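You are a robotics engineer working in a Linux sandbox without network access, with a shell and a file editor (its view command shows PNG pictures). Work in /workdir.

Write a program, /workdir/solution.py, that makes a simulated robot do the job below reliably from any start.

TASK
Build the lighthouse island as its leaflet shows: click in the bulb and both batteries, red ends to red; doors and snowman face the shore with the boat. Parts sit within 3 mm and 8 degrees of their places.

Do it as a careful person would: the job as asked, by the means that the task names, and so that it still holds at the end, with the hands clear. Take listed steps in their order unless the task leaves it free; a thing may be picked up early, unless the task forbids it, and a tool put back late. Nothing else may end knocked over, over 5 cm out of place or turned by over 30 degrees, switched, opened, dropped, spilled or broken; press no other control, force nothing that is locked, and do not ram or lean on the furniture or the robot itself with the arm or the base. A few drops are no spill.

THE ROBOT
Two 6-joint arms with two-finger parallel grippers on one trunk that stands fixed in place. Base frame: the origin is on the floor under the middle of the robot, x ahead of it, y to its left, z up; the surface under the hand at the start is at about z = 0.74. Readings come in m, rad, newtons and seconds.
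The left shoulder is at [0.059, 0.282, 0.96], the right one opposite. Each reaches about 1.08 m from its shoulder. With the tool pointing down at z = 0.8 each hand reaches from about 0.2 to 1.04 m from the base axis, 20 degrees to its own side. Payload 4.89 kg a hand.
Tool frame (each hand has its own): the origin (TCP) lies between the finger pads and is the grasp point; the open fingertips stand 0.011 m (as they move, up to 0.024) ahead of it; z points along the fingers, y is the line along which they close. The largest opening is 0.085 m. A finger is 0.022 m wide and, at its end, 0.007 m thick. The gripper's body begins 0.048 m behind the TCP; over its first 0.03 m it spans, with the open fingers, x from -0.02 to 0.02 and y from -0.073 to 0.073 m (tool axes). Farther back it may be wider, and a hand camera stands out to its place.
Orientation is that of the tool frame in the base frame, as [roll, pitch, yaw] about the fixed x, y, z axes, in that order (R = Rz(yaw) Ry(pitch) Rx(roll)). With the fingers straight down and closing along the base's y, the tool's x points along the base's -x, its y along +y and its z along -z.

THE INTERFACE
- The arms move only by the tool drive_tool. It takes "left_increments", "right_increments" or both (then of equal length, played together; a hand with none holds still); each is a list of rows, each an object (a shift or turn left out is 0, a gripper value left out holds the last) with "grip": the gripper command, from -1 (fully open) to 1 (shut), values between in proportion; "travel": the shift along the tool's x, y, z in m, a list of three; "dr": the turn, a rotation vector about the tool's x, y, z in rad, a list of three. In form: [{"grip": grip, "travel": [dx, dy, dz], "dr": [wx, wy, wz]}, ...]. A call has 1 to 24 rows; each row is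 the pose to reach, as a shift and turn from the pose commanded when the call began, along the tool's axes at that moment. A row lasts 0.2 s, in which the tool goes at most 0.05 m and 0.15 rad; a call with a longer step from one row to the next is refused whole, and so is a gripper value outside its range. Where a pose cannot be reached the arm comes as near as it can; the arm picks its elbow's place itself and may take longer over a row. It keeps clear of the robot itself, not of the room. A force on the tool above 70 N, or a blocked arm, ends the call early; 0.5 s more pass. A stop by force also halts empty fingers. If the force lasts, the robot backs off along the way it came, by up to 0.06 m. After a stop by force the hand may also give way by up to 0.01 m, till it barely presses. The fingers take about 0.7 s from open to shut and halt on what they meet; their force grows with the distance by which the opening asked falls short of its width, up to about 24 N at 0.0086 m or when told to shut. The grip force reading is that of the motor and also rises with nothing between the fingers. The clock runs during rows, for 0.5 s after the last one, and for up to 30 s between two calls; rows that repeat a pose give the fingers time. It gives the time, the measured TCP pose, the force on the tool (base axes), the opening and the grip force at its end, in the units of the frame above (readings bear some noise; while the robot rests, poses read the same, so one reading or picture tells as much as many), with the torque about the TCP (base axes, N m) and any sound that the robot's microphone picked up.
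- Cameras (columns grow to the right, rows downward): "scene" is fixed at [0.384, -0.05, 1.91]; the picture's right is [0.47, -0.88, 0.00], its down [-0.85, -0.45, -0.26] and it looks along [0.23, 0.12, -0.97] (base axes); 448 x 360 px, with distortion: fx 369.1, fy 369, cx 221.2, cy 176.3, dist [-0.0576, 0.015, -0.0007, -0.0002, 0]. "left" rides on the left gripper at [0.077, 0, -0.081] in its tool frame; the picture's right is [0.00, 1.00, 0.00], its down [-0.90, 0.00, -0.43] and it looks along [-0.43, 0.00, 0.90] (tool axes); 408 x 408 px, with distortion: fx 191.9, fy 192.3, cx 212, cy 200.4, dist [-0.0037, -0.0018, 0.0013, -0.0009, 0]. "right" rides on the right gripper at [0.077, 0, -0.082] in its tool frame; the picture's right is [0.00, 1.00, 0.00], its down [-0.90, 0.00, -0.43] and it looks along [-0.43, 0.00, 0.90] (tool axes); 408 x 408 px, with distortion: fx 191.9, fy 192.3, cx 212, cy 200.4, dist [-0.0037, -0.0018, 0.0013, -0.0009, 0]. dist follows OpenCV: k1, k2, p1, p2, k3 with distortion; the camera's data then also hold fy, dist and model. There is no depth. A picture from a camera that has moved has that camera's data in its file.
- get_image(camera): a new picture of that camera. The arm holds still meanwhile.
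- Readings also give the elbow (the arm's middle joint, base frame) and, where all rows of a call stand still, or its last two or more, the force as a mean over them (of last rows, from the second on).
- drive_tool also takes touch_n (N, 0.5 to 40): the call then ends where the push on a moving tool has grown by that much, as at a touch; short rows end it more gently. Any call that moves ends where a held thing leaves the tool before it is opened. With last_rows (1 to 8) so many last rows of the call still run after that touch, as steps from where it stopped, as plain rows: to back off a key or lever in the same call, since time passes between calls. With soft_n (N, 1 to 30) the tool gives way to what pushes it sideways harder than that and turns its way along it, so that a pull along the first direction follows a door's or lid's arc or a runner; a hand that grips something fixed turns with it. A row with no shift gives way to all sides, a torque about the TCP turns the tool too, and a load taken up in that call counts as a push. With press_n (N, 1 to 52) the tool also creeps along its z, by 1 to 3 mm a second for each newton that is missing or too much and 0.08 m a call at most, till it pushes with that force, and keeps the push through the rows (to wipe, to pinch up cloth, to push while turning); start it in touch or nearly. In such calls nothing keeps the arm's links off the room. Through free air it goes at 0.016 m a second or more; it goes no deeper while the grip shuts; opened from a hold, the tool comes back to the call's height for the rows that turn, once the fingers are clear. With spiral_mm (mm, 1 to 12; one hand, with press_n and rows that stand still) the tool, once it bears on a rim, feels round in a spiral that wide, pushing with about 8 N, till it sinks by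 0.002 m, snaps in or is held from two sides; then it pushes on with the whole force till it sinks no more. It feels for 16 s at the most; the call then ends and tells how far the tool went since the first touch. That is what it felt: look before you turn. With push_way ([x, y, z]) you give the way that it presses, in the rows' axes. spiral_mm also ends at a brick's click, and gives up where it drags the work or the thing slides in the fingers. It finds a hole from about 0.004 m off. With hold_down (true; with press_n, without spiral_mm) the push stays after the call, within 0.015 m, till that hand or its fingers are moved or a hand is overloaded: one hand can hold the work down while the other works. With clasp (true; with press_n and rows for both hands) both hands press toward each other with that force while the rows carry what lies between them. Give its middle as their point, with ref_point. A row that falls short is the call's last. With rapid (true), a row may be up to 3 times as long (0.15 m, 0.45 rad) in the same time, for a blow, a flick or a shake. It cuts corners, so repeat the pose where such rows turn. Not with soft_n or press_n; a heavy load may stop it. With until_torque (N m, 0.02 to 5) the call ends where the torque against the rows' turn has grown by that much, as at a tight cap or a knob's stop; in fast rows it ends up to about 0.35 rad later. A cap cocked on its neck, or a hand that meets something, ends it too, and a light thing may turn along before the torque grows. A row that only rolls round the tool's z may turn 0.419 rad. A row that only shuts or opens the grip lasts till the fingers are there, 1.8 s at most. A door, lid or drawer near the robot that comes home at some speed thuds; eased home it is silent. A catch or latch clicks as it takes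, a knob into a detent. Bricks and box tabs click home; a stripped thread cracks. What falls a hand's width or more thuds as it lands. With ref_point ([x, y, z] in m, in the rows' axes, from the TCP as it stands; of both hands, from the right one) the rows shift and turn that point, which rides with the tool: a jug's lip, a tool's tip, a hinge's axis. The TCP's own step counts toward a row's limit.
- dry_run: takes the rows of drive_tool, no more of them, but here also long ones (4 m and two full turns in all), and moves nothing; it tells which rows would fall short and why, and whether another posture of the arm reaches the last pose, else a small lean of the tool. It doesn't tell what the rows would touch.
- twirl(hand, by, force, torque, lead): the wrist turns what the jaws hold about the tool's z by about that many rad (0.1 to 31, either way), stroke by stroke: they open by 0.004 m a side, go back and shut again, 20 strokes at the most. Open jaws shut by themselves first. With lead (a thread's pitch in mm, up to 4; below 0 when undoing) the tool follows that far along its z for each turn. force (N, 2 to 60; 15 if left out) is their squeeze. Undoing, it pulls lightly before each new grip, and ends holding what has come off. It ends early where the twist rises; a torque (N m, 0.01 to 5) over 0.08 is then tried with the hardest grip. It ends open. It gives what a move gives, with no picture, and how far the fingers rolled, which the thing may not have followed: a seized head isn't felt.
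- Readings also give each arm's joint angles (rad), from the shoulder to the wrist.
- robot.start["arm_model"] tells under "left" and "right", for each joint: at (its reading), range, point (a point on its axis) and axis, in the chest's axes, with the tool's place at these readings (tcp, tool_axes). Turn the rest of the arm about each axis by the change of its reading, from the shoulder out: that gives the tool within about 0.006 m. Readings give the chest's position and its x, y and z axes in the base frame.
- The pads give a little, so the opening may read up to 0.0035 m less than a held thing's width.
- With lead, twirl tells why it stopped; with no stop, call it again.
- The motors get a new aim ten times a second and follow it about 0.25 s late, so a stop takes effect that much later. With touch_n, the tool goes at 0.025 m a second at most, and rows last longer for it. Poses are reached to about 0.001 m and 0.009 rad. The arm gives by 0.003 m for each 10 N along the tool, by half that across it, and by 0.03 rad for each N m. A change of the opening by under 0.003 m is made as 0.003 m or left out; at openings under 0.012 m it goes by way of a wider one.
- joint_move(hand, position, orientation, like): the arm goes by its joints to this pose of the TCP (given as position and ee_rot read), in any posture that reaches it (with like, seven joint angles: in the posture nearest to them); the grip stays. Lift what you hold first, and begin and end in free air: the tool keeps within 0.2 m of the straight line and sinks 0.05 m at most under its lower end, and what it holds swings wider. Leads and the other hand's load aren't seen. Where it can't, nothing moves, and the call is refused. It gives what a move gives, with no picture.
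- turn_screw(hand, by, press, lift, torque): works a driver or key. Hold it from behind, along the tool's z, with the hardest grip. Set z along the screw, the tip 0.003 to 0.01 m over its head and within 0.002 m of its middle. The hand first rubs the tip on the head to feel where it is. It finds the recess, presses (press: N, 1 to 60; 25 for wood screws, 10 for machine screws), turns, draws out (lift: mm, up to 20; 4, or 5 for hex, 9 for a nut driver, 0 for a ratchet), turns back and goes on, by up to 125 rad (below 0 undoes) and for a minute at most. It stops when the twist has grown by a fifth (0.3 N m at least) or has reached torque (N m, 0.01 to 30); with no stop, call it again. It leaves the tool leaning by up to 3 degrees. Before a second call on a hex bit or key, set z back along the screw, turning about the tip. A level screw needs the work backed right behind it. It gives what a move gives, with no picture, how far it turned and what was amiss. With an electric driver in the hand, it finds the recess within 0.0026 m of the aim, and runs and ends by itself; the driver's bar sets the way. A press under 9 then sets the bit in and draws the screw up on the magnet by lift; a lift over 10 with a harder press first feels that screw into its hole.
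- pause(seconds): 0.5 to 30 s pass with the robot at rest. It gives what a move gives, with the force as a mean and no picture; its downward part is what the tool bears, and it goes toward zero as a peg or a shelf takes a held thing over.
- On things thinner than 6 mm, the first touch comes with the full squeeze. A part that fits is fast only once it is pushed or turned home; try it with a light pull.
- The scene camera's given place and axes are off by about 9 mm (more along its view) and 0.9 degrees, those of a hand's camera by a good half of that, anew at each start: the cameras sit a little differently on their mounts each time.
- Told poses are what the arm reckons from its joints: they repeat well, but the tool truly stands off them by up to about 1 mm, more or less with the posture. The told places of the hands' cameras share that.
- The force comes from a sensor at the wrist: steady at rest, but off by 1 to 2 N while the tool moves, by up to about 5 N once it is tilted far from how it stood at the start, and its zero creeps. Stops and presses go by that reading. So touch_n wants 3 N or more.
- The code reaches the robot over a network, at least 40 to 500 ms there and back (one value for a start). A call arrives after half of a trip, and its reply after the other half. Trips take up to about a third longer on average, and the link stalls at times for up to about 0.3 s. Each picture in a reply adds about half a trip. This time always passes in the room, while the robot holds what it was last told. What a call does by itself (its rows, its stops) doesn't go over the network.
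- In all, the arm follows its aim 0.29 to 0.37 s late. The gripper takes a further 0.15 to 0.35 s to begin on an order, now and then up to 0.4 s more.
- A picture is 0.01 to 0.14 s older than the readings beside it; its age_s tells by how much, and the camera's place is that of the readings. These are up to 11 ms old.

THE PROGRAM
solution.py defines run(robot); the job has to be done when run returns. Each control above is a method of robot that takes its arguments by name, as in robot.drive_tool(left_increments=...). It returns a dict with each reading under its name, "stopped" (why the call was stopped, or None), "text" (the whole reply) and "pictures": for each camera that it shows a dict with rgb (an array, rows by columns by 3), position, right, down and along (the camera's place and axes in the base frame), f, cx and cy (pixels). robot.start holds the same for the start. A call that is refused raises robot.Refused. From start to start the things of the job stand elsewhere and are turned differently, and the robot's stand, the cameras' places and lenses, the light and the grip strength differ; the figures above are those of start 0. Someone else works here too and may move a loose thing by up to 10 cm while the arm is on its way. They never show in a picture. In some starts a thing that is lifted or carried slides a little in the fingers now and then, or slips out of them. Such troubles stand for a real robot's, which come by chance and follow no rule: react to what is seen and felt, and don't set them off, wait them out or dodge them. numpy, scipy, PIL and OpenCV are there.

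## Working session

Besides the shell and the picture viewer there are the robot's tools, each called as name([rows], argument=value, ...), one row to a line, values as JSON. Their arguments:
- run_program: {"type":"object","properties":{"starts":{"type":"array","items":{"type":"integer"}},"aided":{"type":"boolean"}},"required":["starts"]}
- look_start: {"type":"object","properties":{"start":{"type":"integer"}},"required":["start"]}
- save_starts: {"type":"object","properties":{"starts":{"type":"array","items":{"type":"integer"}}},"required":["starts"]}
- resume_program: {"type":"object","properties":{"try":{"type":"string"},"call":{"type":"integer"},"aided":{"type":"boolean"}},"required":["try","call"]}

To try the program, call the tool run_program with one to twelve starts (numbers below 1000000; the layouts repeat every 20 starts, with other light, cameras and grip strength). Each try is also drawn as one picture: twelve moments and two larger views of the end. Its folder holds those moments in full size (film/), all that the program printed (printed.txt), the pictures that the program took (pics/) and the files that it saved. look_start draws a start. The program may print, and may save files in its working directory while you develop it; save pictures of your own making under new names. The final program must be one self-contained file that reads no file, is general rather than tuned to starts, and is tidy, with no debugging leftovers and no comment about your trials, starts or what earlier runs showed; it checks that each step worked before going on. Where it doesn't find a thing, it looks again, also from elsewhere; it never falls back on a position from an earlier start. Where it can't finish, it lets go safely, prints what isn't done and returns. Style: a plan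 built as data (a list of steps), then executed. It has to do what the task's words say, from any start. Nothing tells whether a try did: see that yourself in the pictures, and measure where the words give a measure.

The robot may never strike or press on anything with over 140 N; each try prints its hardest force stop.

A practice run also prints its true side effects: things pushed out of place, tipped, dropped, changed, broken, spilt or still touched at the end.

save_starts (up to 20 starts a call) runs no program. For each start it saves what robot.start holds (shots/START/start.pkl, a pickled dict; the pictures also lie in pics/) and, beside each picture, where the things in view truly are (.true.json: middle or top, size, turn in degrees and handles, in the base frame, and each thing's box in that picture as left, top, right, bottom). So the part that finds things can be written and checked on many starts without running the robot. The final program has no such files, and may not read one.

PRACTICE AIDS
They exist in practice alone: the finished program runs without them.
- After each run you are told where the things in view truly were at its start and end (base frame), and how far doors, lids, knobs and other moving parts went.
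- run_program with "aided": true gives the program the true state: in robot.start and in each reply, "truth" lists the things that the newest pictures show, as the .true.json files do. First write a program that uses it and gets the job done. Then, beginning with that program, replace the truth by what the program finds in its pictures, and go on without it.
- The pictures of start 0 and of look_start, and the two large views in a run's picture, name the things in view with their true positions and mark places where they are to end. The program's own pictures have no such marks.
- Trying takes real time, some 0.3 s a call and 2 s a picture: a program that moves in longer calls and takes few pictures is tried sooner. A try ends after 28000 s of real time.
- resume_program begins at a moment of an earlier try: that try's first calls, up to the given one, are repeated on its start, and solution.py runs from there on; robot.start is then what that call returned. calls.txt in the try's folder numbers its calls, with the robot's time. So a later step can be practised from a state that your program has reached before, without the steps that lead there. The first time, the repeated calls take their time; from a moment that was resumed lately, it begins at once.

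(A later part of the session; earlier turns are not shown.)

```bash
cd /workdir && cat src/e_arm.py src/f_bench.py
```

```text
# ---------------------------------------------------------------- room to move

SHOULDER = np.array([0.06, 0.42, 0.96])
UPPER_ARM, FOREARM, SIDESTEP, WRIST, HAND = 0.425, 0.392, 0.134, 0.1, 0.242


def tool_pose(place, yaw, lean=0.0):
    """The tool with its closing line level. At yaw 0 its camera is behind it and it leans ahead."""
    c, s = np.cos(lean), np.sin(lean)
    return frame(place, yaw=yaw) @ frame(axes=[[-c, 0, s], [0, 1, 0], [-s, 0, -c]])


def lean_of(tool):
    return np.arctan2(-tool[..., 2, 0], -tool[..., 2, 2])


def is_level(tool):
    """Whether the fingers point more sideways than down."""
    return abs(lean_of(tool)) > 45 * DEG


def postures(side, tools):
    """For each tool pose: the arm's strain (infinite out of reach), its last joint, and points in its links."""
    mirror = np.array([1, side, 1])
    x, z, place = (tools[:, :3, k] * mirror for k in (0, 2, 3))
    wrist = place - HAND * z - SHOULDER
    flat = np.maximum(np.hypot(wrist[:, 0], wrist[:, 1]), SIDESTEP)
    heading = np.arctan2(wrist[:, 1], wrist[:, 0]) + np.arcsin(SIDESTEP / flat)
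    out = np.c_[np.cos(heading), np.sin(heading), 0 * heading]
    across = np.cross(UP, out)
    link = unit(np.cross(z, across))
    knuckle = wrist - WRIST * link
    r, h = (knuckle * out).sum(1), knuckle[:, 2]
    elbow = np.arccos(np.clip((r * r + h * h - UPPER_ARM ** 2 - FOREARM ** 2) / (2 * UPPER_ARM * FOREARM), -1, 1))
    slope = np.arctan2(r, h) - np.arctan2(FOREARM * np.sin(elbow), UPPER_ARM + FOREARM * np.cos(elbow)) + elbow
    bend = slope + np.arctan2(link[:, 2], (link * out).sum(1))
    roll = np.arctan2((np.cross(link, x) * z).sum(1), -(link * x).sum(1))
    slack = np.array([elbow - 0.22, 2.76 - elbow, 2.97 - abs(roll), bend + 1, 4.6 - bend,
                      0.9 - abs((z * across).sum(1)), 10 * (r - 0.12)])
    strain = np.where(slack.min(0) > 0, (np.maximum(1 - slack / 0.35, 0) ** 2).sum(0), np.inf)
    forearm = knuckle + SIDESTEP * across
    back = -np.sin(slope)[:, None] * out - np.cos(slope)[:, None] * UP
    links = [wrist + 0.04 * z, wrist, wrist - 0.02 * z, knuckle, (knuckle + forearm) / 2, forearm,
             forearm + 0.07 * back, forearm + 0.14 * back]
    return strain, roll, (np.stack(links, 1) + SHOULDER) * mirror


class Relief:
    """The heights of what stands on the table, as maps grown sideways by several margins."""
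    CELL, CORNER, SHAPE = 2 * MM, np.array([0.1, -0.9]), np.array([700, 900])
    MARGINS = (0, 4, 8, 14)
    LINK = 56

    def __init__(self, bodies):
        heights = np.zeros(self.SHAPE, np.float32)
        for mesh, pose in bodies:
            points = apply(pose, mesh.coat)
            np.maximum.at(heights, self.cells(points), points[:, 2].astype(np.float32))
        self.maps = {m: cv2.dilate(heights, cv2.getStructuringElement(cv2.MORPH_ELLIPSE, (m + 1, m + 1)))
                     for m in (*self.MARGINS, self.LINK)}

    def cells(self, points):
        return tuple(np.clip(np.round((points[..., k] - self.CORNER[k]) / self.CELL).astype(int), 0, self.SHAPE[k] - 1)
                     for k in (0, 1))

    def depths(self, points, margins):
        """For each margin, how far the points lie under the grown things."""
        cells = self.cells(points)
        return [self.maps[m][cells] - points[..., 2] for m in margins]

    def room(self, places):
        """How far each place is from the nearest thing."""
        return cv2.distanceTransform((self.maps[0] == 0).astype(np.uint8), cv2.DIST_L2, 5)[self.cells(places)] * self.CELL

    def blocks(self, eye, target):
        line = np.linspace(eye, target + 0.03 * unit(eye - target), 80)
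        return (self.depths(line, [4])[0] > 0).any()


def spread_out(tools, cloud):
    return cloud @ tools[:, :3, :3].transpose(0, 2, 1) + tools[:, None, :3, 3]


# ---------------------------------------------------------------- a hand

class Trouble(Exception):
    """A step did not go as it should; the job looks again and tries anew. `place` is where things may have changed."""

    def __init__(self, what, place=None):
        super().__init__(what)
        self.place = place


class Missing(Trouble):
    """Something is not to be found, though it has been looked for everywhere."""


@dataclass
class Load:
    """A thing in the fingers: how it lay, the opening on it, its pose in the tool frame and its edges in the camera."""
    thing: Thing
    width: float
    pose: np.ndarray
    outline: Outline


class Hand:
    """An arm. `tool` is its measured pose, in the frame of its pictures, and `aim` the pose last commanded."""
    ROW, TURN = 0.046, 0.14
    CRUISE = TABLE + 0.088

    def __init__(self, robot, name):
        self.robot, self.name, self.side = robot, name, 1 if name == "left" else -1
        self.read_offset, self.mount, self.load, self.clicks = np.zeros(3), np.eye(4), None, 0
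        self.read(robot.start)
        self.aim = self.tool
        self.tint = View(robot.start["pictures"][name], self.mount, self.opening).tint

    def read(self, reply):
        axes = Rotation.from_euler("xyz", reply[self.name + "_ee_rot"]).as_matrix()
        self.tool = frame(reply[self.name + "_position"] + self.read_offset, axes)
        self.opening = reply[self.name + "_width"]
        self.force = np.array(reply[self.name + "_ft_force"])  # dev
        self.stopped = reply["stopped"]
        self.clicks += "snap" in reply["text"]

    def look(self):
        picture = self.robot.get_image(camera=self.name)["pictures"][self.name]
        view = View(picture, self.mount, self.opening, self.tint)
        change = 0.3 * (view.tool - self.tool)[:3, 3]
        self.read_offset = self.read_offset + change
        self.tool, self.aim = shifted(self.tool, change), shifted(self.aim, change)
        return view

    def cloud(self, opening=None):
        """Points all over the hand and what it holds."""
        points = hand_cloud(round((self.opening if opening is None else opening) / MM))
        return np.r_[points, apply(self.load.pose, self.load.thing.kind.mesh.cloud)] if self.load else points

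    def costs(self, tools, relief, cloud):
        """How awkward each pose is; infinite where it is out of reach or something is in the way."""
        _, first, same = np.unique(np.round(tools, 4).reshape(-1, 16) + 0.0, axis=0,
                                   return_index=True, return_inverse=True)
        strain, _, links = postures(self.side, tools[first])
        strain[(relief.depths(links, [relief.LINK])[0] > -relief.LINK * MM).any(1)] = np.inf
        strain[links[:, :, 2].min(1) < TABLE + 0.07] = np.inf
        able = np.flatnonzero(np.isfinite(strain))
        points = spread_out(tools[first[able]], cloud)
        crowd = np.array([(d > -m * MM / 2).sum(1) for m, d in zip(relief.MARGINS, relief.depths(points, relief.MARGINS))])
        strain[able] += np.where((crowd[0] > 0) | (points[:, :, 2].min(1, initial=2) < TABLE), np.inf,
                                 np.log1p(crowd[1:]).T @ (0.8, 0.4, 0.2))
        return strain[same.ravel()]

    def path(self, start, goal, relief, cloud):
        """Legs up, over everything and down to the goal, or None."""
        turn, share = wrap(yaw_of(goal) - yaw_of(start)), np.linspace(0, 1, 41)
        far = np.linalg.norm((goal - start)[:2, 3])
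        for turn in (turn, turn - np.copysign(2 * np.pi, turn)):
            tools = np.array([tool_pose(start[:3, 3] + s * (goal - start)[:3, 3], yaw_of(start) + s * turn,
                                        lean_of(start) + s * (lean_of(goal) - lean_of(start))) for s in share])
            points, links = spread_out(tools, cloud), postures(self.side, tools)[2]
            floor = np.minimum(self.CRUISE, TABLE + 0.025 + far * np.minimum(share, 1 - share))
            need = np.max([0 * share, floor - points[:, :, 2].min(1), relief.depths(points, [14])[0].max(1) + 0.012,
                           relief.depths(links, [relief.LINK])[0].max(1) + 0.065], axis=0)
            slope = max(1.5 * far, 0.15)
            tools[:, 2, 3] += (need - slope * abs(share[:, None] - share)).max(1)
            strain, roll, _ = postures(self.side, tools)
            if np.isfinite(strain[1:]).all() and abs(np.diff(roll)).max() < 1:
                return [[start, tools[0]], list(tools), [tools[-1], goal]]
        return None

    def rows(self, poses):
        """Poses a row apart along a leg, with a soft start and end."""
        steps = [untwist(inverse(a) @ b) for a, b in zip(poses, poses[1:])]
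        times = np.cumsum([0] + [max(np.linalg.norm(s[:3]) / self.ROW, np.linalg.norm(s[3:]) / self.TURN, 1e-6)
                                 for s in steps])
        count = int(np.ceil(times[-1]))
        rows = []
        for t in (np.arange(count) + 0.5) / count * times[-1] if times[-1] > 0.3 else ():
            k = np.searchsorted(times, t) - 1
            rows.append(poses[k] @ twist(steps[k] * (t - times[k]) / (times[k + 1] - times[k])))
        return rows + [poses[-1]] * int(times[-1] > 0.005)

    def drive(self, rows, opening=None, since=0, **options):
        """Plays the rows, with the opening from row `since` on; tells whether they ran to their end."""
        grip = {} if opening is None else {"grip": float(np.clip(1 - 2 * opening / 0.0856, -1, 1))}
        for first in range(0, len(rows), 24):
            steps = [untwist(inverse(self.aim) @ pose) for pose in rows[first:first + 24]]
            increments = [dict(travel=s[:3].tolist(), dr=s[3:].tolist(), **(grip if k >= since else {}))
                          for k, s in enumerate(steps, first)]
            try:
                self.read(self.robot.drive_tool(**{self.name + "_increments": increments}, **options))
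            except self.robot.Refused as refusal:
                raise Trouble(f"the {self.name} arm refused a move: {refusal}") from None
            self.aim = self.tool if self.stopped else rows[first + len(steps) - 1]
            if self.load and self.opening < self.load.width - min(4 * MM, self.load.width / 2):
                name, self.load = self.load.thing.kind.name, None
                raise Trouble(f"the {name} slipped out of the fingers", self.tool[:3, 3])
            if self.stopped:
                return False
        return True

    def arrive(self, rows, opening=None, since=0):
        """Plays the rows in free air. An arm that lags gets time, and what it is then still off is made up."""
        goal = rows[-1]
        for attempt in range(3):
            if not self.drive(rows, opening, since):
                raise Trouble(f"the {self.name} hand was stopped on its way: {self.stopped}", self.tool[:3, 3])
            miss = untwist(inverse(goal) @ self.tool)
            if abs(miss[:3]).max() < 1.6 * MM and abs(miss[3:]).max() < DEG:
                self.aim = goal @ twist(0.2 * miss)
                return
            trace("lag", attempt, miss[:3] / MM, miss[3:] / DEG)  # dev
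            self.aim = self.tool if attempt else goal
            rows = self.rows([self.aim, goal]) + [goal]
        if gap(self.tool, goal) > 0.01:
            raise Trouble(f"the {self.name} hand does not get where it should")

    def line(self, *goals):
        """Rows straight from pose to pose."""
        return [row for leg in zip((self.aim, *goals), goals) for row in self.rows(leg)] or [goals[-1]]

    def lower(self, goal, force=6):
        """Slowly straight down till it touches or is at the goal."""
        drop = (self.aim - goal)[2, 3]
        heights = np.linspace(drop, 0, 2 + int(abs(drop) / (2 * MM)))[1:]
        self.drive([shifted(goal, height * UP) for height in heights], touch_n=force)
        on_line = shifted(goal, (self.tool - goal)[2, 3] * UP)
        if self.stopped and gap(self.tool, on_line) < 1.5 * MM:
            self.aim = on_line

    def set_opening(self, opening):
        self.drive([self.aim], opening)

    def let_go(self, wider):
        self.load = None
        self.set_opening(min(self.opening + wider, OPEN))

    def travel(self, goal, relief, opening=None):
        """To the goal over everything, by way of an easy posture if need be; it ends at rest."""
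        cloud = np.r_[self.cloud(), self.cloud(opening)]
        legs = self.path(self.aim, goal, relief, cloud)
        if legs is None:
            easy = tool_pose((0.5, 0.2 * self.side, TABLE + 0.3), 0)
            first, second = self.path(self.aim, easy, relief, cloud), self.path(easy, goal, relief, cloud)
            if first is None or second is None:
                raise Trouble(f"the {self.name} hand has no way there")
            legs = first + second
        rows = [self.rows(leg) for leg in legs]
        self.arrive(sum(rows, []) + [goal], opening, len(rows[0]))

    def approach(self, goal, relief):
        """To a goal nearby: level at the greater height and then down, if that way is clear."""
        level = max(goal[2, 3], self.aim[2, 3])
        start, end = (shifted(pose, (level - pose[2, 3]) * UP) for pose in (self.aim, goal))
        between = np.array([start @ twist(share * untwist(inverse(start) @ end)) for share in np.linspace(0, 1, 20)])
        if (relief.depths(spread_out(between, self.cloud()), [4])[0] > -MM).any():
            self.travel(goal, relief)
        else:
            self.arrive(self.line(start, end, goal) + [goal])

    def turning(self, tools):
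        """How far the wrist has to turn to each pose."""
        return abs(postures(self.side, tools)[1] - postures(self.side, self.tool[None])[1])

    def vantage(self, target, distance, relief, yaws=None, leans=(0, 12, -12, 24, 36)):
        """The handiest pose from which the camera has the target in its clear field, or None."""
        yaws = np.arange(-165, 180, 15) * DEG if yaws is None else yaws
        aim = LENS[:3, 3] + distance * unit((-0.25, 0, 1))
        tools = np.array([tool_pose((0, 0, 0), yaw, lean * DEG) for yaw in yaws for lean in leans])
        tools[:, :3, 3] = target - tools[:, :3, :3] @ aim
        costs = self.costs(tools, relief, self.cloud(OPEN)) + 2 * abs(lean_of(tools) - leans[0] * DEG)
        costs += 0.4 * self.turning(tools)
        for k in np.argsort(costs)[:np.isfinite(costs).sum()]:
            if not relief.blocks(apply(tools[k], LENS[:3, 3]), target + 0.03 * UP):
                return tools[k]
        return None
# ---------------------------------------------------------------- what is where

def half_table(side):
    """Places from which pictures cover the left (1) or right (-1) half of the table."""
    return [(x, y * side) for x, y in ((0.46, 0.13), (0.7, 0.13), (0.95, 0.13), (0.95, 0.39), (0.7, 0.39), (0.46, 0.39))]


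TABLE_RIM = [(0.3, 0.15), (0.3, -0.15), (0.5, 0.6), (0.8, 0.6), (0.5, -0.6), (0.8, -0.6)]


class Bench:
    """What is known of the table: island, leaflet, loose parts, and the parts built in."""
    LIKELY, SURE = 0.33, 0.5

    def __init__(self):
        self.island = self.leaflet = None
        self.loose = []
        self.built = {}

    def buildings(self, without=None):
        return [(step.kind.mesh, self.island @ pose) for step, pose in self.built.items() if step is not without]

    def fixtures(self):
        bodies = [] if self.leaflet is None else [(LEAFLET, self.leaflet)]
        if self.island is not None:
            bodies += [(ISLAND.mesh, self.island), *self.buildings()]
        return bodies

    def bodies(self, without=None):
        return self.fixtures() + [thing.body for thing in self.loose if thing is not without]

    def relief(self, without=None):
        return Relief(self.bodies(without))

    def forget(self, thing):
        self.loose = [other for other in self.loose if not other.overlaps(thing)]

    def loosen(self, step, pose):
        """A built part that has to be set in anew."""
        del self.built[step]
        rest = step.kind.upright
        self.loose.insert(0, Thing(step.kind, rest, pose @ inverse(rest.pose), 1.0, True))

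    def add(self, things):
        """Of sightings at one place, the clearest stays."""
        kept = []
        for thing in sorted(self.loose + things, key=lambda t: -t.score):
            if thing.score > self.LIKELY and not any(thing.overlaps(other) for other in kept):
                kept.append(thing)
        self.loose = kept

    def notice(self, view, kinds, fallen=False):
        """Drops what the picture shows to be gone, and adds the parts of these kinds that it shows.

        Parts that may have fallen are looked for in every way that they can lie, and on the island too."""
        covers, found = self.fixtures(), []
        for thing in self.loose:
            points = apply(thing.pose, thing.kind.mesh.cloud[::5])
            if gap(thing.spot, view.pose) < 0.4 and view.sees(points).all() and view.sees(
                    points + MM * UP, self.bodies(thing)).mean() > 0.9:
                again = sharpen(view, thing.kind, thing.rest, thing.spot, covers)
                if again.score < 0.2:
                    self.forget(thing)
                found.append(replace(again, faced=thing.faced))
        self.add(found)

        def wanted(places):
            free = np.linalg.norm(places - view.eye, axis=1) < 0.5
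            free &= (places[:, 2] < SAND - MM) | (abs(apply(inverse(self.island), places)[:, :2]) < (0.13, 0.07)).all(1)
            for thing in self.loose:
                free &= ~thing.spans(places) | (thing.score < self.SURE)
            free[free] = view.sees(places[free] + 8 * MM * UP, covers)
            return free

        self.add([sharpen(view, kind, rest, spot, covers) for kind in kinds
                  for rest, level in (product(kind.rests, (TABLE, SAND)) if fallen else [(kind.rests[0], TABLE)])
                  for spot in guesses(view, kind, rest, level, wanted)])

    def best(self, kind):
        return next((thing for thing in self.loose if thing.kind is kind), None)

    def free_spots(self, near):
        """Free places on the table within easy reach, well apart, the roomiest and nearest first."""
        places = np.mgrid[0.42:0.74:0.02, -0.4:0.41:0.02, 0:1].reshape(3, -1).T + TABLE * UP
        room = self.relief().room(places)
        merit = np.minimum(room, 0.12) - 0.15 * np.linalg.norm(places - near, axis=1) - 0.2 * abs(places[:, 0] - 0.52)
        spots = []
        for place in places[room > 0.06][np.argsort(-merit[room > 0.06])]:
            if all(np.linalg.norm(place - spot[:3, 3]) > 0.07 for spot in spots):
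                spots.append(frame(place))
        return spots


# ---------------------------------------------------------------- ways to take and set down

Route = namedtuple("Route", "cost hand grip grasp turn slack")
FINGER_HALF, SLACK, RELEASE = 11, 14 * MM, 7 * MM


@lru_cache(maxsize=None)
def grasps(grip):
    """The tool poses of a grip, in the frame of the part's spot."""
    tools = []
    for yaw, lean in product(grip.yaws, np.array(grip.leans) * DEG):
        x, y, z = grip.tips
        lifted = max(z, grip.floor + FINGER_HALF * abs(np.sin(lean)))
        if lifted < z + 3.5:
            tips = tool_pose(np.array([x, y, lifted]) * MM, yaw * DEG, lean)
            tools.append(tips @ frame((0, 0, -tip_length(grip.width * MM))))
    return np.array(tools)


def jaw_cloud(grip, wider):
    return np.r_[hand_cloud(round(grip.width)), hand_cloud(round(min(grip.width * MM + wider, OPEN) / MM))]


def routes(hands, thing, grips, goal, turns, relief):
    """The best way for each hand and grip to bring the thing to the goal, turned by one of `turns`."""
    goals = np.array([goal @ frame(yaw=turn) for turn in turns])
    for hand, grip in product(hands, grips):
        taking = thing.spot @ grasps(grip)
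        wide, narrow = (hand.costs(taking, relief, jaw_cloud(grip, slack)) for slack in (SLACK, RELEASE))
        first = np.minimum(wide, narrow + 3) + 3 * abs(lean_of(taking))
        first += postures(hand.side, frame(0.05 * UP) @ taking)[0] + 0.2 * hand.turning(taking)
        able = np.flatnonzero(np.isfinite(first))
        if not len(able):
            continue
        setting = (goals[:, None] @ inverse(thing.rest.pose) @ grasps(grip)[able]).reshape(-1, 4, 4)
        costs = hand.costs(setting, relief, jaw_cloud(grip, RELEASE))
        costs += postures(hand.side, frame(0.04 * UP) @ setting)[0]
        rolls = [postures(hand.side, tools)[1].reshape(-1, len(able)) for tools in (taking[able], setting)]
        costs = costs.reshape(-1, len(able)) + first[able] + 0.3 * abs(rolls[1] - rolls[0])
        costs += 2 * max(0, -hand.side * thing.spot[1, 3]) + 2 * (not grip.final)
        t, k = np.unravel_index(costs.argmin(), costs.shape)
        if np.isfinite(costs[t, k]):
            slack = SLACK if wide[able[k]] < narrow[able[k]] + 3 else RELEASE
            yield Route(costs[t, k], hand, grip, grasps(grip)[able[k]], turns[t], slack)
```

```bash
cd /workdir && sed -n 1,270p src/g_job.py
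```

```text
# ---------------------------------------------------------------- the plan

@dataclass(frozen=True, eq=False)
class Step:
    """A part, its place on the island, and the step it stands on. One that clicks in first rests `proud` above it."""
    name: str
    kind: Kind
    at: tuple
    on: str = None
    proud: float = 0

    @property
    def seat(self):
        return frame(np.array(self.at) * MM)

    @property
    def turns(self):
        count = 1 if self.kind.front else self.kind.symmetry or 24
        return np.arange(count) * 2 * np.pi / count


# The island's x runs toward the palms and its -y toward the shore with the boat.
# A part in its seat has its door or face to -y, and its red end or bow to +x.
PLAN = [
    Step("back battery", BATTERY, (22, 42.5, 36.8), proud=5.5 * MM),
    Step("front battery", BATTERY, (22, 13.5, 36.8), proud=5.5 * MM),
    Step("cottage", COTTAGE, (22, 28, 24)),
    Step("roof", ROOF, (22, 28, 55), on="cottage"),
    Step("widest ring", WIDEST, (-85, 18, 24)),
    Step("wide ring", WIDE, (-85, 18, 50), on="widest ring"),
    Step("medium ring", MEDIUM, (-85, 18, 76), on="wide ring"),
    Step("narrow ring", NARROW, (-85, 18, 102), on="medium ring"),
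    Step("narrowest ring", NARROWEST, (-85, 18, 128), on="narrow ring"),
    Step("gallery", GALLERY, (-85, 18, 154), on="narrowest ring"),
    Step("bulb", BULB, (-85, 18, 166), on="gallery", proud=2 * MM),
    Step("pane", PANE, (-85, 18, 166), on="gallery"),
    Step("dome", DOME, (-85, 18, 195), on="pane"),
    Step("back palm trunk", TRUNK, (106, 36, 24)),
    Step("front palm trunk", TRUNK, (100, -38, 24)),
    Step("back palm crown", CROWN, (106, 36, 88), on="back palm trunk"),
    Step("front palm crown", CROWN, (100, -38, 88), on="front palm trunk"),
    Step("snowman", SNOWMAN, (-80, -46, 24)),
    Step("boat", BOAT, (0, -46, 24)),
]
STEPS = {step.name: step for step in PLAN}

# Places from which the table is first looked over, three pictures at a time: x, y and the tool's lean.
OVERVIEWS = [((0.52, 0.08, 0), (0.7, 0.16, 15), (0.7, -0.04, 15)),
             ((0.44, -0.08, 0), (0.62, -0.16, 15), (0.62, 0.28, 15))]

# Where a part that lands on a rim is tried next: along and across the camera's line of sight.
NUDGES = np.array([(0, 0), (1.3, 0), (-1.3, 0), (0, 1.2), (0, -1.2), (2.6, 0), (-2.6, 0),
                   (1.5, 1.6), (-1.5, -1.6), (1.5, -1.6), (-1.5, 1.6)]) * MM


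# ---------------------------------------------------------------- looking

class Lookout:
    """Keeps the bench true to what the hands' cameras see."""

    def __init__(self, robot):
        self.hands = [Hand(robot, name) for name in ("left", "right")]
        self.active = self.hands[0]
        self.bench = Bench()

    def park(self, hand):
        place = tool_pose((0.36, 0.52 * hand.side, TABLE + 0.29), 0)
        if gap(hand.tool, place) > 0.02:
            hand.travel(place, self.bench.relief())

    def use(self, hand):
        """Only one hand is over the work at a time."""
        for other in self.hands:
            if other is not hand:
                self.park(other)
        self.active = hand
        return hand

    def look_at(self, target, distance, hands=None, **choices):
        """A picture of the target from the handiest hand that can take one, or None."""
        relief = self.bench.relief()
        nearest = sorted(self.hands, key=lambda h: -h.side * target[1] - 0.15 * (h is self.active))
        for hand in hands or nearest:
            pose = hand.vantage(target, distance, relief, **choices)
            if pose is not None:
                self.use(hand).travel(pose, relief, OPEN)
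                return hand.look()
        return None

    def look_down(self, places):
        """Pictures from high over the places."""
        views = []
        for x, y, lean in places:
            self.active.travel(tool_pose((x, y, TABLE + 0.31), 0, lean * DEG), self.bench.relief())
            views.append(self.active.look())
        return views

    def survey(self):
        """Finds the leaflet, the island and the parts, and how each camera sits."""
        bench, views = self.bench, []
        for places in OVERVIEWS:
            self.use(self.hands[0])
            views += self.look_down(places)
            score, bench.leaflet = find_leaflet(views[-2:])
            places = [view.on_level([pixel], TABLE)[0] for view in views[-3:] for pixel, _ in seeds(view, "sand", 6)[:2]]
            trace("leaflet score", score)  # dev
            if score > 0.6 and places:
                bench.island = find_island(views[-3:], places, np.arange(12) * 30 * DEG)
                if self.calibrate(self.hands[0]):
                    break
        else:
            raise Missing("the island and its leaflet are not to be seen")
        self.sweep(half_table(1), self.hands[:1])
        if not self.calibrate(self.use(self.hands[1])):
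            raise Missing("the right camera does not find the island")
        self.sweep(half_table(-1), self.hands[1:])

    def calibrate(self, hand):
        """Measures the camera's mount on the island; tells whether all pictures then agree."""
        bench = self.bench
        for _ in range(3):
            views = [self.look_at(apply(bench.island, (0, 0, 0.024)), distance, [hand], leans=(lean, lean - 10, lean + 10),
                                  yaws=(yaw + np.array([0, 15, -15, 30, -30])) * DEG)
                     for yaw, lean, distance in ((0, -20, 0.26), (90, 0, 0.22), (0, 25, 0.22), (-90, -5, 0.2))]
            views = [view for view in views if view]
            if len(views) > 1:
                mount, island = calibrate(views, bench.island)
                scores = [firm_support(view, ISLAND.mesh, island) for view in views]
                trace("mount", hand.name, untwist(mount) / MM, np.array(scores))  # dev
                if min(scores) > 0.35:
                    hand.mount, bench.island = mount, island
                    return True
            self.recover_island()
        return False

    def follow_island(self, views, covers=()):
        """Follows the island in close pictures; if it has been moved, it is looked for anew."""
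        bench = self.bench
        covers = [*covers, *bench.buildings()]
        island = refine(ISLAND.mesh, bench.island, views, (0.003, 0.003, 0, 0, 0, 0.02), covers)
        score = firm_support(views[0], ISLAND.mesh, island, covers)
        trace("island", (island - bench.island)[:2, 3] / MM, (yaw_of(island) - yaw_of(bench.island)) / DEG, score)  # dev
        if score > 0.32:
            bench.island = island
        elif self.recover_island() > 4 * MM:
            raise Trouble("the island has been moved", bench.island[:3, 3])

    def recover_island(self):
        """Looks for the island round its last place; tells how far it has moved."""
        bench, before = self.bench, self.bench.island
        x, y = min(before[0, 3], 0.72) - 0.04, before[1, 3]
        views = self.look_down([(x, y - 0.05, 0), (x, y + 0.05, 0)])
        found = []
        for turn in (0, 30, -30, 60, -60, 180):
            island = find_island(views, [before[:3, 3]], yaw_of(before) + (turn + np.array([-10, 10])) * DEG)
            covers = [(step.kind.mesh, island @ pose) for step, pose in bench.built.items()]
            island = refine(ISLAND.mesh, island, views, (0.01, 0.01, 0, 0, 0, 0.05), covers, (7, 5, 4, 3, 2, 1.5))
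            found.append((np.mean([firm_support(view, ISLAND.mesh, island, covers) for view in views]), island))
            if found[-1][0] > 0.5:
                break
        score, island = max(found, key=lambda f: f[0])
        trace("island anew", score, (island - before)[:2, 3] / MM, wrap(yaw_of(island) - yaw_of(before)) / DEG)  # dev
        if score > 0.25:
            bench.island = island
        return gap(bench.island, before) + 0.1 * abs(wrap(yaw_of(bench.island) - yaw_of(before)))

    def sweep(self, places, hands=None, fallen=False, till=None, also=None, heading=0):
        """Looks at the places one by one, or only till a part of the given kind shows."""
        kinds = list(dict.fromkeys(step.kind for step in PLAN if step not in self.bench.built or step.kind is also))
        for x, y, *_ in places:
            if till and self.bench.best(till):
                return
            for back in (0, 0.04, 0.08, 0.12, 0.16):
                view = self.look_at(np.array([x - back, y, TABLE]), 0.28, hands,
                                    yaws=(heading + np.array([0, 15, -15])) * DEG)
                if view:
                    self.bench.notice(view, kinds, fallen)
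                    break

    def find(self, kind):
        """The part, looked for all over the table and from three sides if its place is not known."""
        near = self.active.tool[:2, 3]
        places = [self.bench.island[:2, 3], *half_table(1), *half_table(-1), *TABLE_RIM]
        places.sort(key=lambda place: np.linalg.norm(place - near) + (place[1] * self.active.side < -0.1))
        for heading in (0, 90, -90):
            self.sweep(places, fallen=True, till=kind, heading=heading)
        if self.bench.best(kind) is None:
            raise Missing(f"no {kind.name} is to be seen")
        return self.bench.best(kind)

    def refind(self, view, thing):
        """The thing as a close picture shows it; trouble if it is no longer there."""
        kind, rest, covers = thing.kind, thing.rest, self.bench.bodies(thing)
        spots = [thing.spot]
        if not len(kind.mesh.hoops):
            spots.append(settle([view], kind, rest, thing.spot, 0.012, 15 * DEG * bool(rest.turns))[1])
        again = max((sharpen(view, kind, rest, spot, covers, (6, 4, 3, 2, 1.5, 1.5)) for spot in spots),
                    key=lambda t: t.score)
        trace("refind", kind.name, again.score, (again.spot - thing.spot)[:2, 3] / MM, wrap(yaw_of(again.spot) - yaw_of(thing.spot)) / DEG)  # dev
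        self.bench.forget(thing)
        if again.score < 0.28:
            raise Trouble(f"the {kind.name} is not where it was", thing.spot[:3, 3])
        self.bench.loose.insert(0, replace(again, faced=thing.faced))
        return self.bench.loose[0]

    def face(self, thing):
        """The thing with its door or face found, if that shows from a side that a camera can get to."""
        turns = np.arange(360) * DEG
        unseen = np.arange(360) % (360 // (thing.kind.symmetry or 360)) == 0
        sides = list(np.arange(0, 360, 15) * DEG)
        while sides:
            gains = [unseen[abs(wrap(turns - side)) < 36 * DEG].sum() for side in sides]
            if not max(gains):
                break
            headings = yaw_of(thing.spot) + np.array(sides) + 90 * DEG
            k = np.argmax(np.where(gains, 0.02 * np.array(gains) - abs(wrap(headings - yaw_of(self.active.tool))) / 4, -9))
            side = sides.pop(k)
            view = self.look_at(thing.spot[:3, 3] + 0.02 * UP, 0.14, leans=(30, 20, 40, 12),
                                yaws=headings[k] + np.array([0, -10, 10]) * DEG)
            if view:
                thing = self.refind(view, thing)
                turn, ruled_out = find_front(view, thing.kind, thing.pose, self.bench.bodies(thing))
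                unseen &= ~ruled_out
                if turn is not None:
                    thing.spot, thing.faced = thing.spot @ frame(yaw=turn), True
                    if thing.kind.symmetry or abs(wrap(turn - side)) < 25 * DEG:
                        break
                    sides, unseen = [0.0, 0.25, -0.25], turns == 0
        return thing

    def find_built(self, step, views, covers=()):
        """The pose of a built part in the pictures, and how well it shows."""
        mesh, due = step.kind.mesh, self.bench.island @ self.bench.built[step]
        covers = [*covers, *self.bench.buildings(step)]
        ranges = np.array((0.004, 0.004, 0.002 * (len(views) > 1), 0, 0, 0.05 * bool(step.kind.symmetry)))
        poses = [refine(mesh, pose, views, ranges / 2, covers)
                 for pose in (due, *locate(views[0], mesh, due, due, ranges, covers))]
        scores = [np.mean([support(view, mesh, pose, covers) for view in views]) for pose in poses]
        return poses[np.argmax(scores)], max(scores)

    def find_seat(self, step, views, covers):
        """Where the part goes: on its place, but within the play of the part under it."""
        bench = self.bench
        if step.on is None:
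            self.follow_island(views, covers)
            return bench.island @ step.seat
        seat, under = bench.island @ step.seat, STEPS[step.on]
        pose, score = self.find_built(under, views, covers)
        trace("under", (inverse(bench.island) @ pose - under.seat)[:3, 3] / MM, score)  # dev
        if score < 0.3:
            self.recover_island()
            raise Trouble(f"the {under.name} is not where it was", seat[:3, 3])
        off = (seat - pose)[:3, 3] * (1, 1, 0)
        place = pose[:3, 3] + unit(off) * min(np.linalg.norm(off), 0.6 * MM * (not step.proud))
        return frame(place + (step.at[2] - under.at[2]) * MM * UP, yaw=yaw_of(pose if under.kind.symmetry else seat))


# ---------------------------------------------------------------- handling

class Builder(Lookout):
    def pick(self, route, thing):
        hand, grip, kind = self.use(route.hand), route.grip, thing.kind
        opening = min(grip.width * MM + route.slack, OPEN)
        grasp = thing.spot @ route.grasp
        height = apply(thing.pose, kind.mesh.points)[:, 2].max() - apply(grasp, (0, 0, tip_length(opening)))[2]
        hand.travel(shifted(grasp, (height + 0.022) * UP), self.bench.relief(), opening)
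        thing = self.refind(hand.look(), thing)
        grasp = thing.spot @ route.grasp
        hand.drive(hand.line(shifted(grasp, (height + 0.012) * UP), grasp), touch_n=7)
        if gap(hand.tool, grasp) > (0.002 if hand.stopped else 0.004):
```

```bash
cd /workdir && sed -n 270,530p src/g_job.py
```

```text
        if gap(hand.tool, grasp) > (0.002 if hand.stopped else 0.004):
            raise Trouble(f"the fingers met something beside the {kind.name}", grasp[:3, 3])
        hand.set_opening(0)
        trace("gripped", kind.name, hand.opening / MM, (hand.tool - grasp)[:3, 3] / MM, hand.force)  # dev
        self.bench.forget(thing)
        if abs(hand.opening - grip.width * MM) > 0.004:
            hand.set_opening(max(opening, hand.opening + 4 * MM))
            hand.arrive(hand.line(shifted(grasp, (height + 0.03) * UP)))
            raise Trouble(f"the fingers missed the {kind.name}", grasp[:3, 3])
        view = hand.look()
        along = frame(thing.spot[:3, 3], yaw=yaw_of(view.tool))
        pose = shifted(thing.pose, along[:3, 1] * ((view.tool - along)[:3, 3] @ along[:3, 1]))
        before = pose  # dev
        pose = refine(kind.mesh, pose, [view], (0.002, 0.0005, 0, 0, 0, 0.02 * bool(thing.rest.turns)), pivot=along)
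        trace("held", untwist(inverse(along) @ pose @ inverse(before) @ along)[[0, 1, 5]] / (MM, MM, DEG), support(view, kind.mesh, pose))  # dev
        hand.load = Load(thing, hand.opening, inverse(view.tool) @ pose, view.traced(kind.mesh, pose))

    def follow_load(self, hand, view):
        """Follows a load that has slid in the fingers; tells whether it has not turned in them."""
        load = hand.load
        mesh, due = load.thing.kind.mesh, view.tool @ load.pose
        steady = max(view.agreement(load.outline), support(view, mesh, due))
        trace("load", steady)  # dev
        if steady > 0.55:
            return True
        pivot = frame(apply(view.tool, (0, 0, 0.012)), yaw=yaw_of(view.tool))
        sunk = locate(view, mesh, due, pivot, (0.0005, 0, 0.012, 0, 0, 0))
        turned = [pose for pose in locate(view, mesh, due, pivot, (0.006, 0, 0.012, 0, 0.5, 0))
                  if np.linalg.norm(untwist(inverse(due) @ pose)[3:]) > 5 * DEG]
        gains = [support(view, mesh, pose) - steady - doubt
                 for poses, doubt in ((sunk, 0.18), (turned, 0.36)) for pose in poses]
        best = int(np.argmax(gains))
        trace("  gain", gains[best], untwist(inverse(pivot) @ (sunk + turned)[best] @ inverse(due) @ pivot)[[0, 2, 4]] / (MM, MM, DEG), "SLID" * int(gains[best] > 0))  # dev
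        if gains[best] > 0:
            pose = (sunk + turned)[best]
            load.pose, load.outline = inverse(view.tool) @ pose, view.traced(mesh, pose)
        return gains[best] <= 0 or best < len(sunk)

    def carry(self, hand, goal):
        """Brings the load to where the camera sees both it and its goal. A level hand looks from both sides of it."""
        relief, tool = self.bench.relief(), goal @ inverse(hand.load.pose)
        if is_level(tool):
            choices = [[shifted(tool, side * aside * tool[:3, 1] + up * UP)
                        for aside, up in ((0.07, 0.035), (0.075, 0.06), (0.085, 0.09))] for side in (1, -1)]
            choices.sort(key=lambda stands: gap(stands[0], hand.tool))
        else:
            choices = [[shifted(tool, goal[:3, 3] - apply(tool, LENS[:3, 3] + distance * unit((slant, 0, 1))))
                        for distance in (0.14, 0.165, 0.19, 0.23, 0.28) for slant in (-0.22, -0.4, 0)]]
        views = []
        for stands in choices:
            costs = hand.costs(np.array(stands), relief, hand.cloud()) + 0.7 * np.arange(len(stands))
            if np.isfinite(costs.min()):
                hand.travel(stands[costs.argmin()], relief)
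                views.insert(0, hand.look())
        if not views:
            raise Trouble(f"the place for the {hand.load.thing.kind.name} cannot be seen")
        return views

    def put_down(self, hand, rest=None, first=()):
        """Sets the load down on bare table, at the given spots if it can; by default the way it lay."""
        load, relief = hand.load, self.bench.relief()
        kind, rest = load.thing.kind, rest or load.thing.rest

        def tool_for(spot):
            tool = spot @ rest.pose @ inverse(load.pose)
            return shifted(tool, max(0, TABLE + MM - apply(tool, hand.cloud())[:, 2].min()) * UP)

        def spots():
            yield from first
            for spot in self.bench.free_spots(hand.tool[:3, 3])[:8]:
                turned = [spot @ frame(yaw=yaw * DEG) for yaw in range(0, 360, 30)]
                tools = np.array([tool_for(each) for each in turned])
                costs = hand.costs(tools, relief, hand.cloud()) + 0.3 * hand.turning(tools)
                if np.isfinite(costs.min()):
                    yield turned[costs.argmin()]

        for spot in spots():
            view = self.carry(hand, spot @ rest.pose)[0]
            self.follow_load(hand, view)
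            if is_bare(view, spot, [(kind.mesh, view.tool @ load.pose)]):
                hand.approach(shifted(tool_for(spot), 0.025 * UP), relief)
                hand.lower(shifted(tool_for(spot), -0.005 * UP), 4)
                trace("put down", kind.name, spot[:2, 3], (hand.tool - tool_for(spot))[2, 3] / MM)  # dev
                hand.let_go(SLACK)
                self.bench.add([Thing(kind, rest, spot, 1.0)])
                return
        raise Trouble(f"there is no room to put the {kind.name} down")

    def restage(self, thing, suits):
        """Moves the thing to a free spot, in its usual rest and turned so that it suits; tells whether it could."""
        relief, rest = self.bench.relief(thing), thing.kind.rests[0]
        for spot in self.bench.free_spots(thing.spot[:3, 3])[:8]:
            turns = [turn for turn in np.arange(0, 360, 30) * DEG
                     if suits(replace(thing, rest=rest, spot=spot @ frame(yaw=turn)))]
            found = list(routes(self.hands, thing, thing.rest.grips, spot @ rest.pose, turns, relief)) if turns else []
            if found:
                route = min(found, key=lambda r: r.cost)
                trace("restage", thing.kind.name, route.hand.name, route.cost, spot[:2, 3])  # dev
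                self.pick(route, thing)
                self.put_down(route.hand, rest, [spot @ frame(yaw=route.turn)])
                return True
        return False

    def set_in(self, step, route):
        hand, load, bench = route.hand, route.hand.load, self.bench
        relief, turn = bench.relief(), frame(yaw=route.turn)
        views = self.carry(hand, bench.island @ step.seat @ turn)
        steady = self.follow_load(hand, views[0])
        seat = self.find_seat(step, views, [(step.kind.mesh, view.tool @ load.pose) for view in views]) @ turn
        for k, nudge in enumerate(NUDGES):
            if not steady:
                raise Trouble(f"the {step.name} has turned in the fingers")
            goal = shifted(seat, frame(yaw=yaw_of(hand.tool))[:3, :2] @ nudge) @ inverse(load.pose)
            if k:
                hand.arrive(hand.line(shifted(hand.aim, 0.008 * UP), shifted(goal, ((hand.aim - goal)[2, 3] + 0.008) * UP)))
            else:
                hand.approach(shifted(goal, 0.022 * UP), relief)
            hand.lower(shifted(goal, (step.proud - 2.5 * MM) * UP))
            stop = hand.stopped  # dev
            view = hand.look()
            steady = is_level(goal) or self.follow_load(hand, view)
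            height = (view.tool @ load.pose - seat)[2, 3]
            trace("set", step.name, k, height / MM, (view.tool - goal)[:2, 3] / MM, hand.force, bool(stop), hand.clicks, lean_of(goal) / DEG)  # dev
            if steady and height < step.proud + 3.2 * MM:
                hand.let_go(RELEASE + MM)
                bench.built[step] = inverse(bench.island) @ seat
                return
        raise Trouble(f"the {step.name} does not go in")

    def press(self, step, clicks):
        """Presses the part with shut fingers till the hand has heard more clicks than these."""
        hand, relief = self.active, self.bench.relief()
        seat = self.bench.island @ self.bench.built[step]
        tips = np.array([*seat[:2, 3], apply(seat, step.kind.mesh.points)[:, 2].max() + tip_length(0)])
        tools = np.array([tool_pose(tips, yaw_of(seat) + yaw * DEG) for yaw in (0, 90, 180, 270)])
        tool = tools[(hand.costs(frame(0.008 * UP) @ tools, relief, hand.cloud(0)) + 0.3 * hand.turning(tools)).argmin()]
        hand.travel(shifted(tool, 0.04 * UP), relief)
        hand.look()  # dev
        hand.set_opening(0)
        hand.arrive(hand.line(shifted(tool, 0.012 * UP)))
        hand.lower(shifted(tool, -0.002 * UP), 4)
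        trace("touch", (hand.tool - tool)[:3, 3] / MM, hand.force, hand.clicks)  # dev
        for force in (12, 20, 28):
            hand.drive([hand.aim] * 5, press_n=force)
            trace("press", (hand.tool - tool)[:3, 3] / MM, hand.force, hand.clicks)  # dev
            height = (hand.tool - tool)[2, 3]
            if hand.clicks > clicks or height < -4 * MM:
                break
        hand.aim = hand.tool
        hand.arrive(hand.line(shifted(tool, 0.035 * UP)))
        if hand.clicks == clicks and not -4 * MM < height < step.proud / 2:
            self.bench.loosen(step, shifted(seat, max(height, 0) * UP))
            raise Trouble(f"the {step.name} does not click in")

    def fit(self, step):
        """One go at a step: it sets the part in, or else moves things so that the next go can."""
        thing, bench = self.find(step.kind), self.bench
        if step.kind.front and not thing.faced and thing.rest is step.kind.upright:
            thing = self.face(thing)
        relief, seat = bench.relief(thing), shifted(bench.island @ step.seat, step.proud * UP)
        unfaced = step.kind.front and not thing.faced

        def ways(lying):
            return [] if unfaced else list(routes(self.hands, lying, lying.rest.finals, seat, step.turns, relief))

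        found = ways(thing)
        if found:
            route = min(found, key=lambda r: r.cost + 0.5 * (r.hand is not self.active))
            trace("route", route.hand.name, route.cost, yaw_of(thing.spot @ route.grasp) / DEG, lean_of(route.grasp) / DEG, route.turn / DEG, route.slack / MM)  # dev
            clicks = route.hand.clicks
            self.pick(route, thing)
            self.set_in(step, route)
            if step.proud:
                self.press(step, clicks)
        elif not self.restage(thing, lambda lying: unfaced or ways(lying)):
            near = sorted((other for other in bench.loose if other is not thing), key=lambda t: gap(t.spot, thing.spot))
            if not any(gap(other.spot, thing.spot) < 0.1 and self.restage(other, bool) for other in near[:3]):
                bench.forget(thing)
                raise Trouble(f"the {step.kind.name} cannot be got at", thing.spot[:3, 3])

    def check(self, step):
        """Looks at a built part, from more sides if in doubt. One that is seen out of place counts as loose again."""
        bench, kind, wrong = self.bench, step.kind, []
        for aside in (0, 70, -70):
            due = bench.island @ bench.built[step]
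            heading = yaw_of(due) + (90 + aside / 4) * DEG if kind.front else yaw_of(self.active.tool) + aside * DEG
            view = self.look_at(apply(due, kind.mesh.middle), 0.16, leans=(20, 30, 10, 0),
                                yaws=heading + np.array([0, 15, -15, 30, -30]) * DEG)
            if view is None:
                continue
            if step.on is None:
                self.follow_island([view])
            pose, score = self.find_built(step, [view])
            if kind.front and score > 0.4:
                turn = find_front(view, kind, pose, bench.buildings(step))[0]
                pose, score = (pose, 0) if turn is None else (pose @ frame(yaw=turn), score)
            miss = untwist(inverse(bench.island @ bench.built[step]) @ pose)
            trace("check", step.name, miss[[0, 1, 5]] / (MM, MM, DEG), score)  # dev
            if score > 0.4 and np.linalg.norm(miss[:2]) < 2.4 * MM and abs(miss[5]) < 4.5 * DEG:
                bench.built[step] = inverse(bench.island) @ pose
                return
            wrong += [pose] * int(score > 0.4)
            if len(wrong) > 1 and not step.proud:
                bench.loosen(step, pose)
                raise Trouble(f"the {step.name} is out of place")
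        trace("CHECK FAILED")  # dev
        self.sweep([bench.island[:3, 3]], fallen=True, also=kind)
        strays = [thing for thing in bench.loose if thing.kind is kind and thing.score > bench.SURE]
        if len(strays) > sum(other.kind is kind for other in PLAN if other not in bench.built):
            del bench.built[step]
            raise Trouble(f"the {step.name} has not stayed in its place")

    def build(self, step):
        """Goes on with a step till it is done and checked; tells whether it is."""
        places = []
        for _ in range(10):
            try:
                if self.active.load:
                    self.put_down(self.active)
                while places:
                    self.sweep([places.pop()], fallen=True)
                if step not in self.bench.built:
                    self.fit(step)
                if step in self.bench.built:
                    self.check(step)
                    return True
            except Trouble as trouble:
                print(f"{step.name}: {trouble}")
                trace("TROUBLE", trouble)  # dev
                places += [trouble.place] * (trouble.place is not None)
                if isinstance(trouble, Missing):
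                    break
        return False

    def leave(self):
        """Puts down what is still held and takes both hands away from the work."""
        for hand in sorted(self.hands, key=lambda h: h is not self.active):
            try:
                if hand.load:
                    self.put_down(hand)
                self.park(hand)
            except Trouble as trouble:
                print(trouble)


def run(robot):
    builder, left = Builder(robot), list(PLAN)
    robot.builder = builder  # dev
    try:
        builder.survey()
        trace("loose", [(t.kind.name, round(float(t.score), 2)) for t in builder.bench.loose])  # dev
        while left and builder.build(left[0]):
            left.pop(0)
    except Trouble as trouble:
        print(trouble)
    builder.leave()
    print("Not done: " + ", ".join(step.name for step in left) if left else "The lighthouse island is built.")
```

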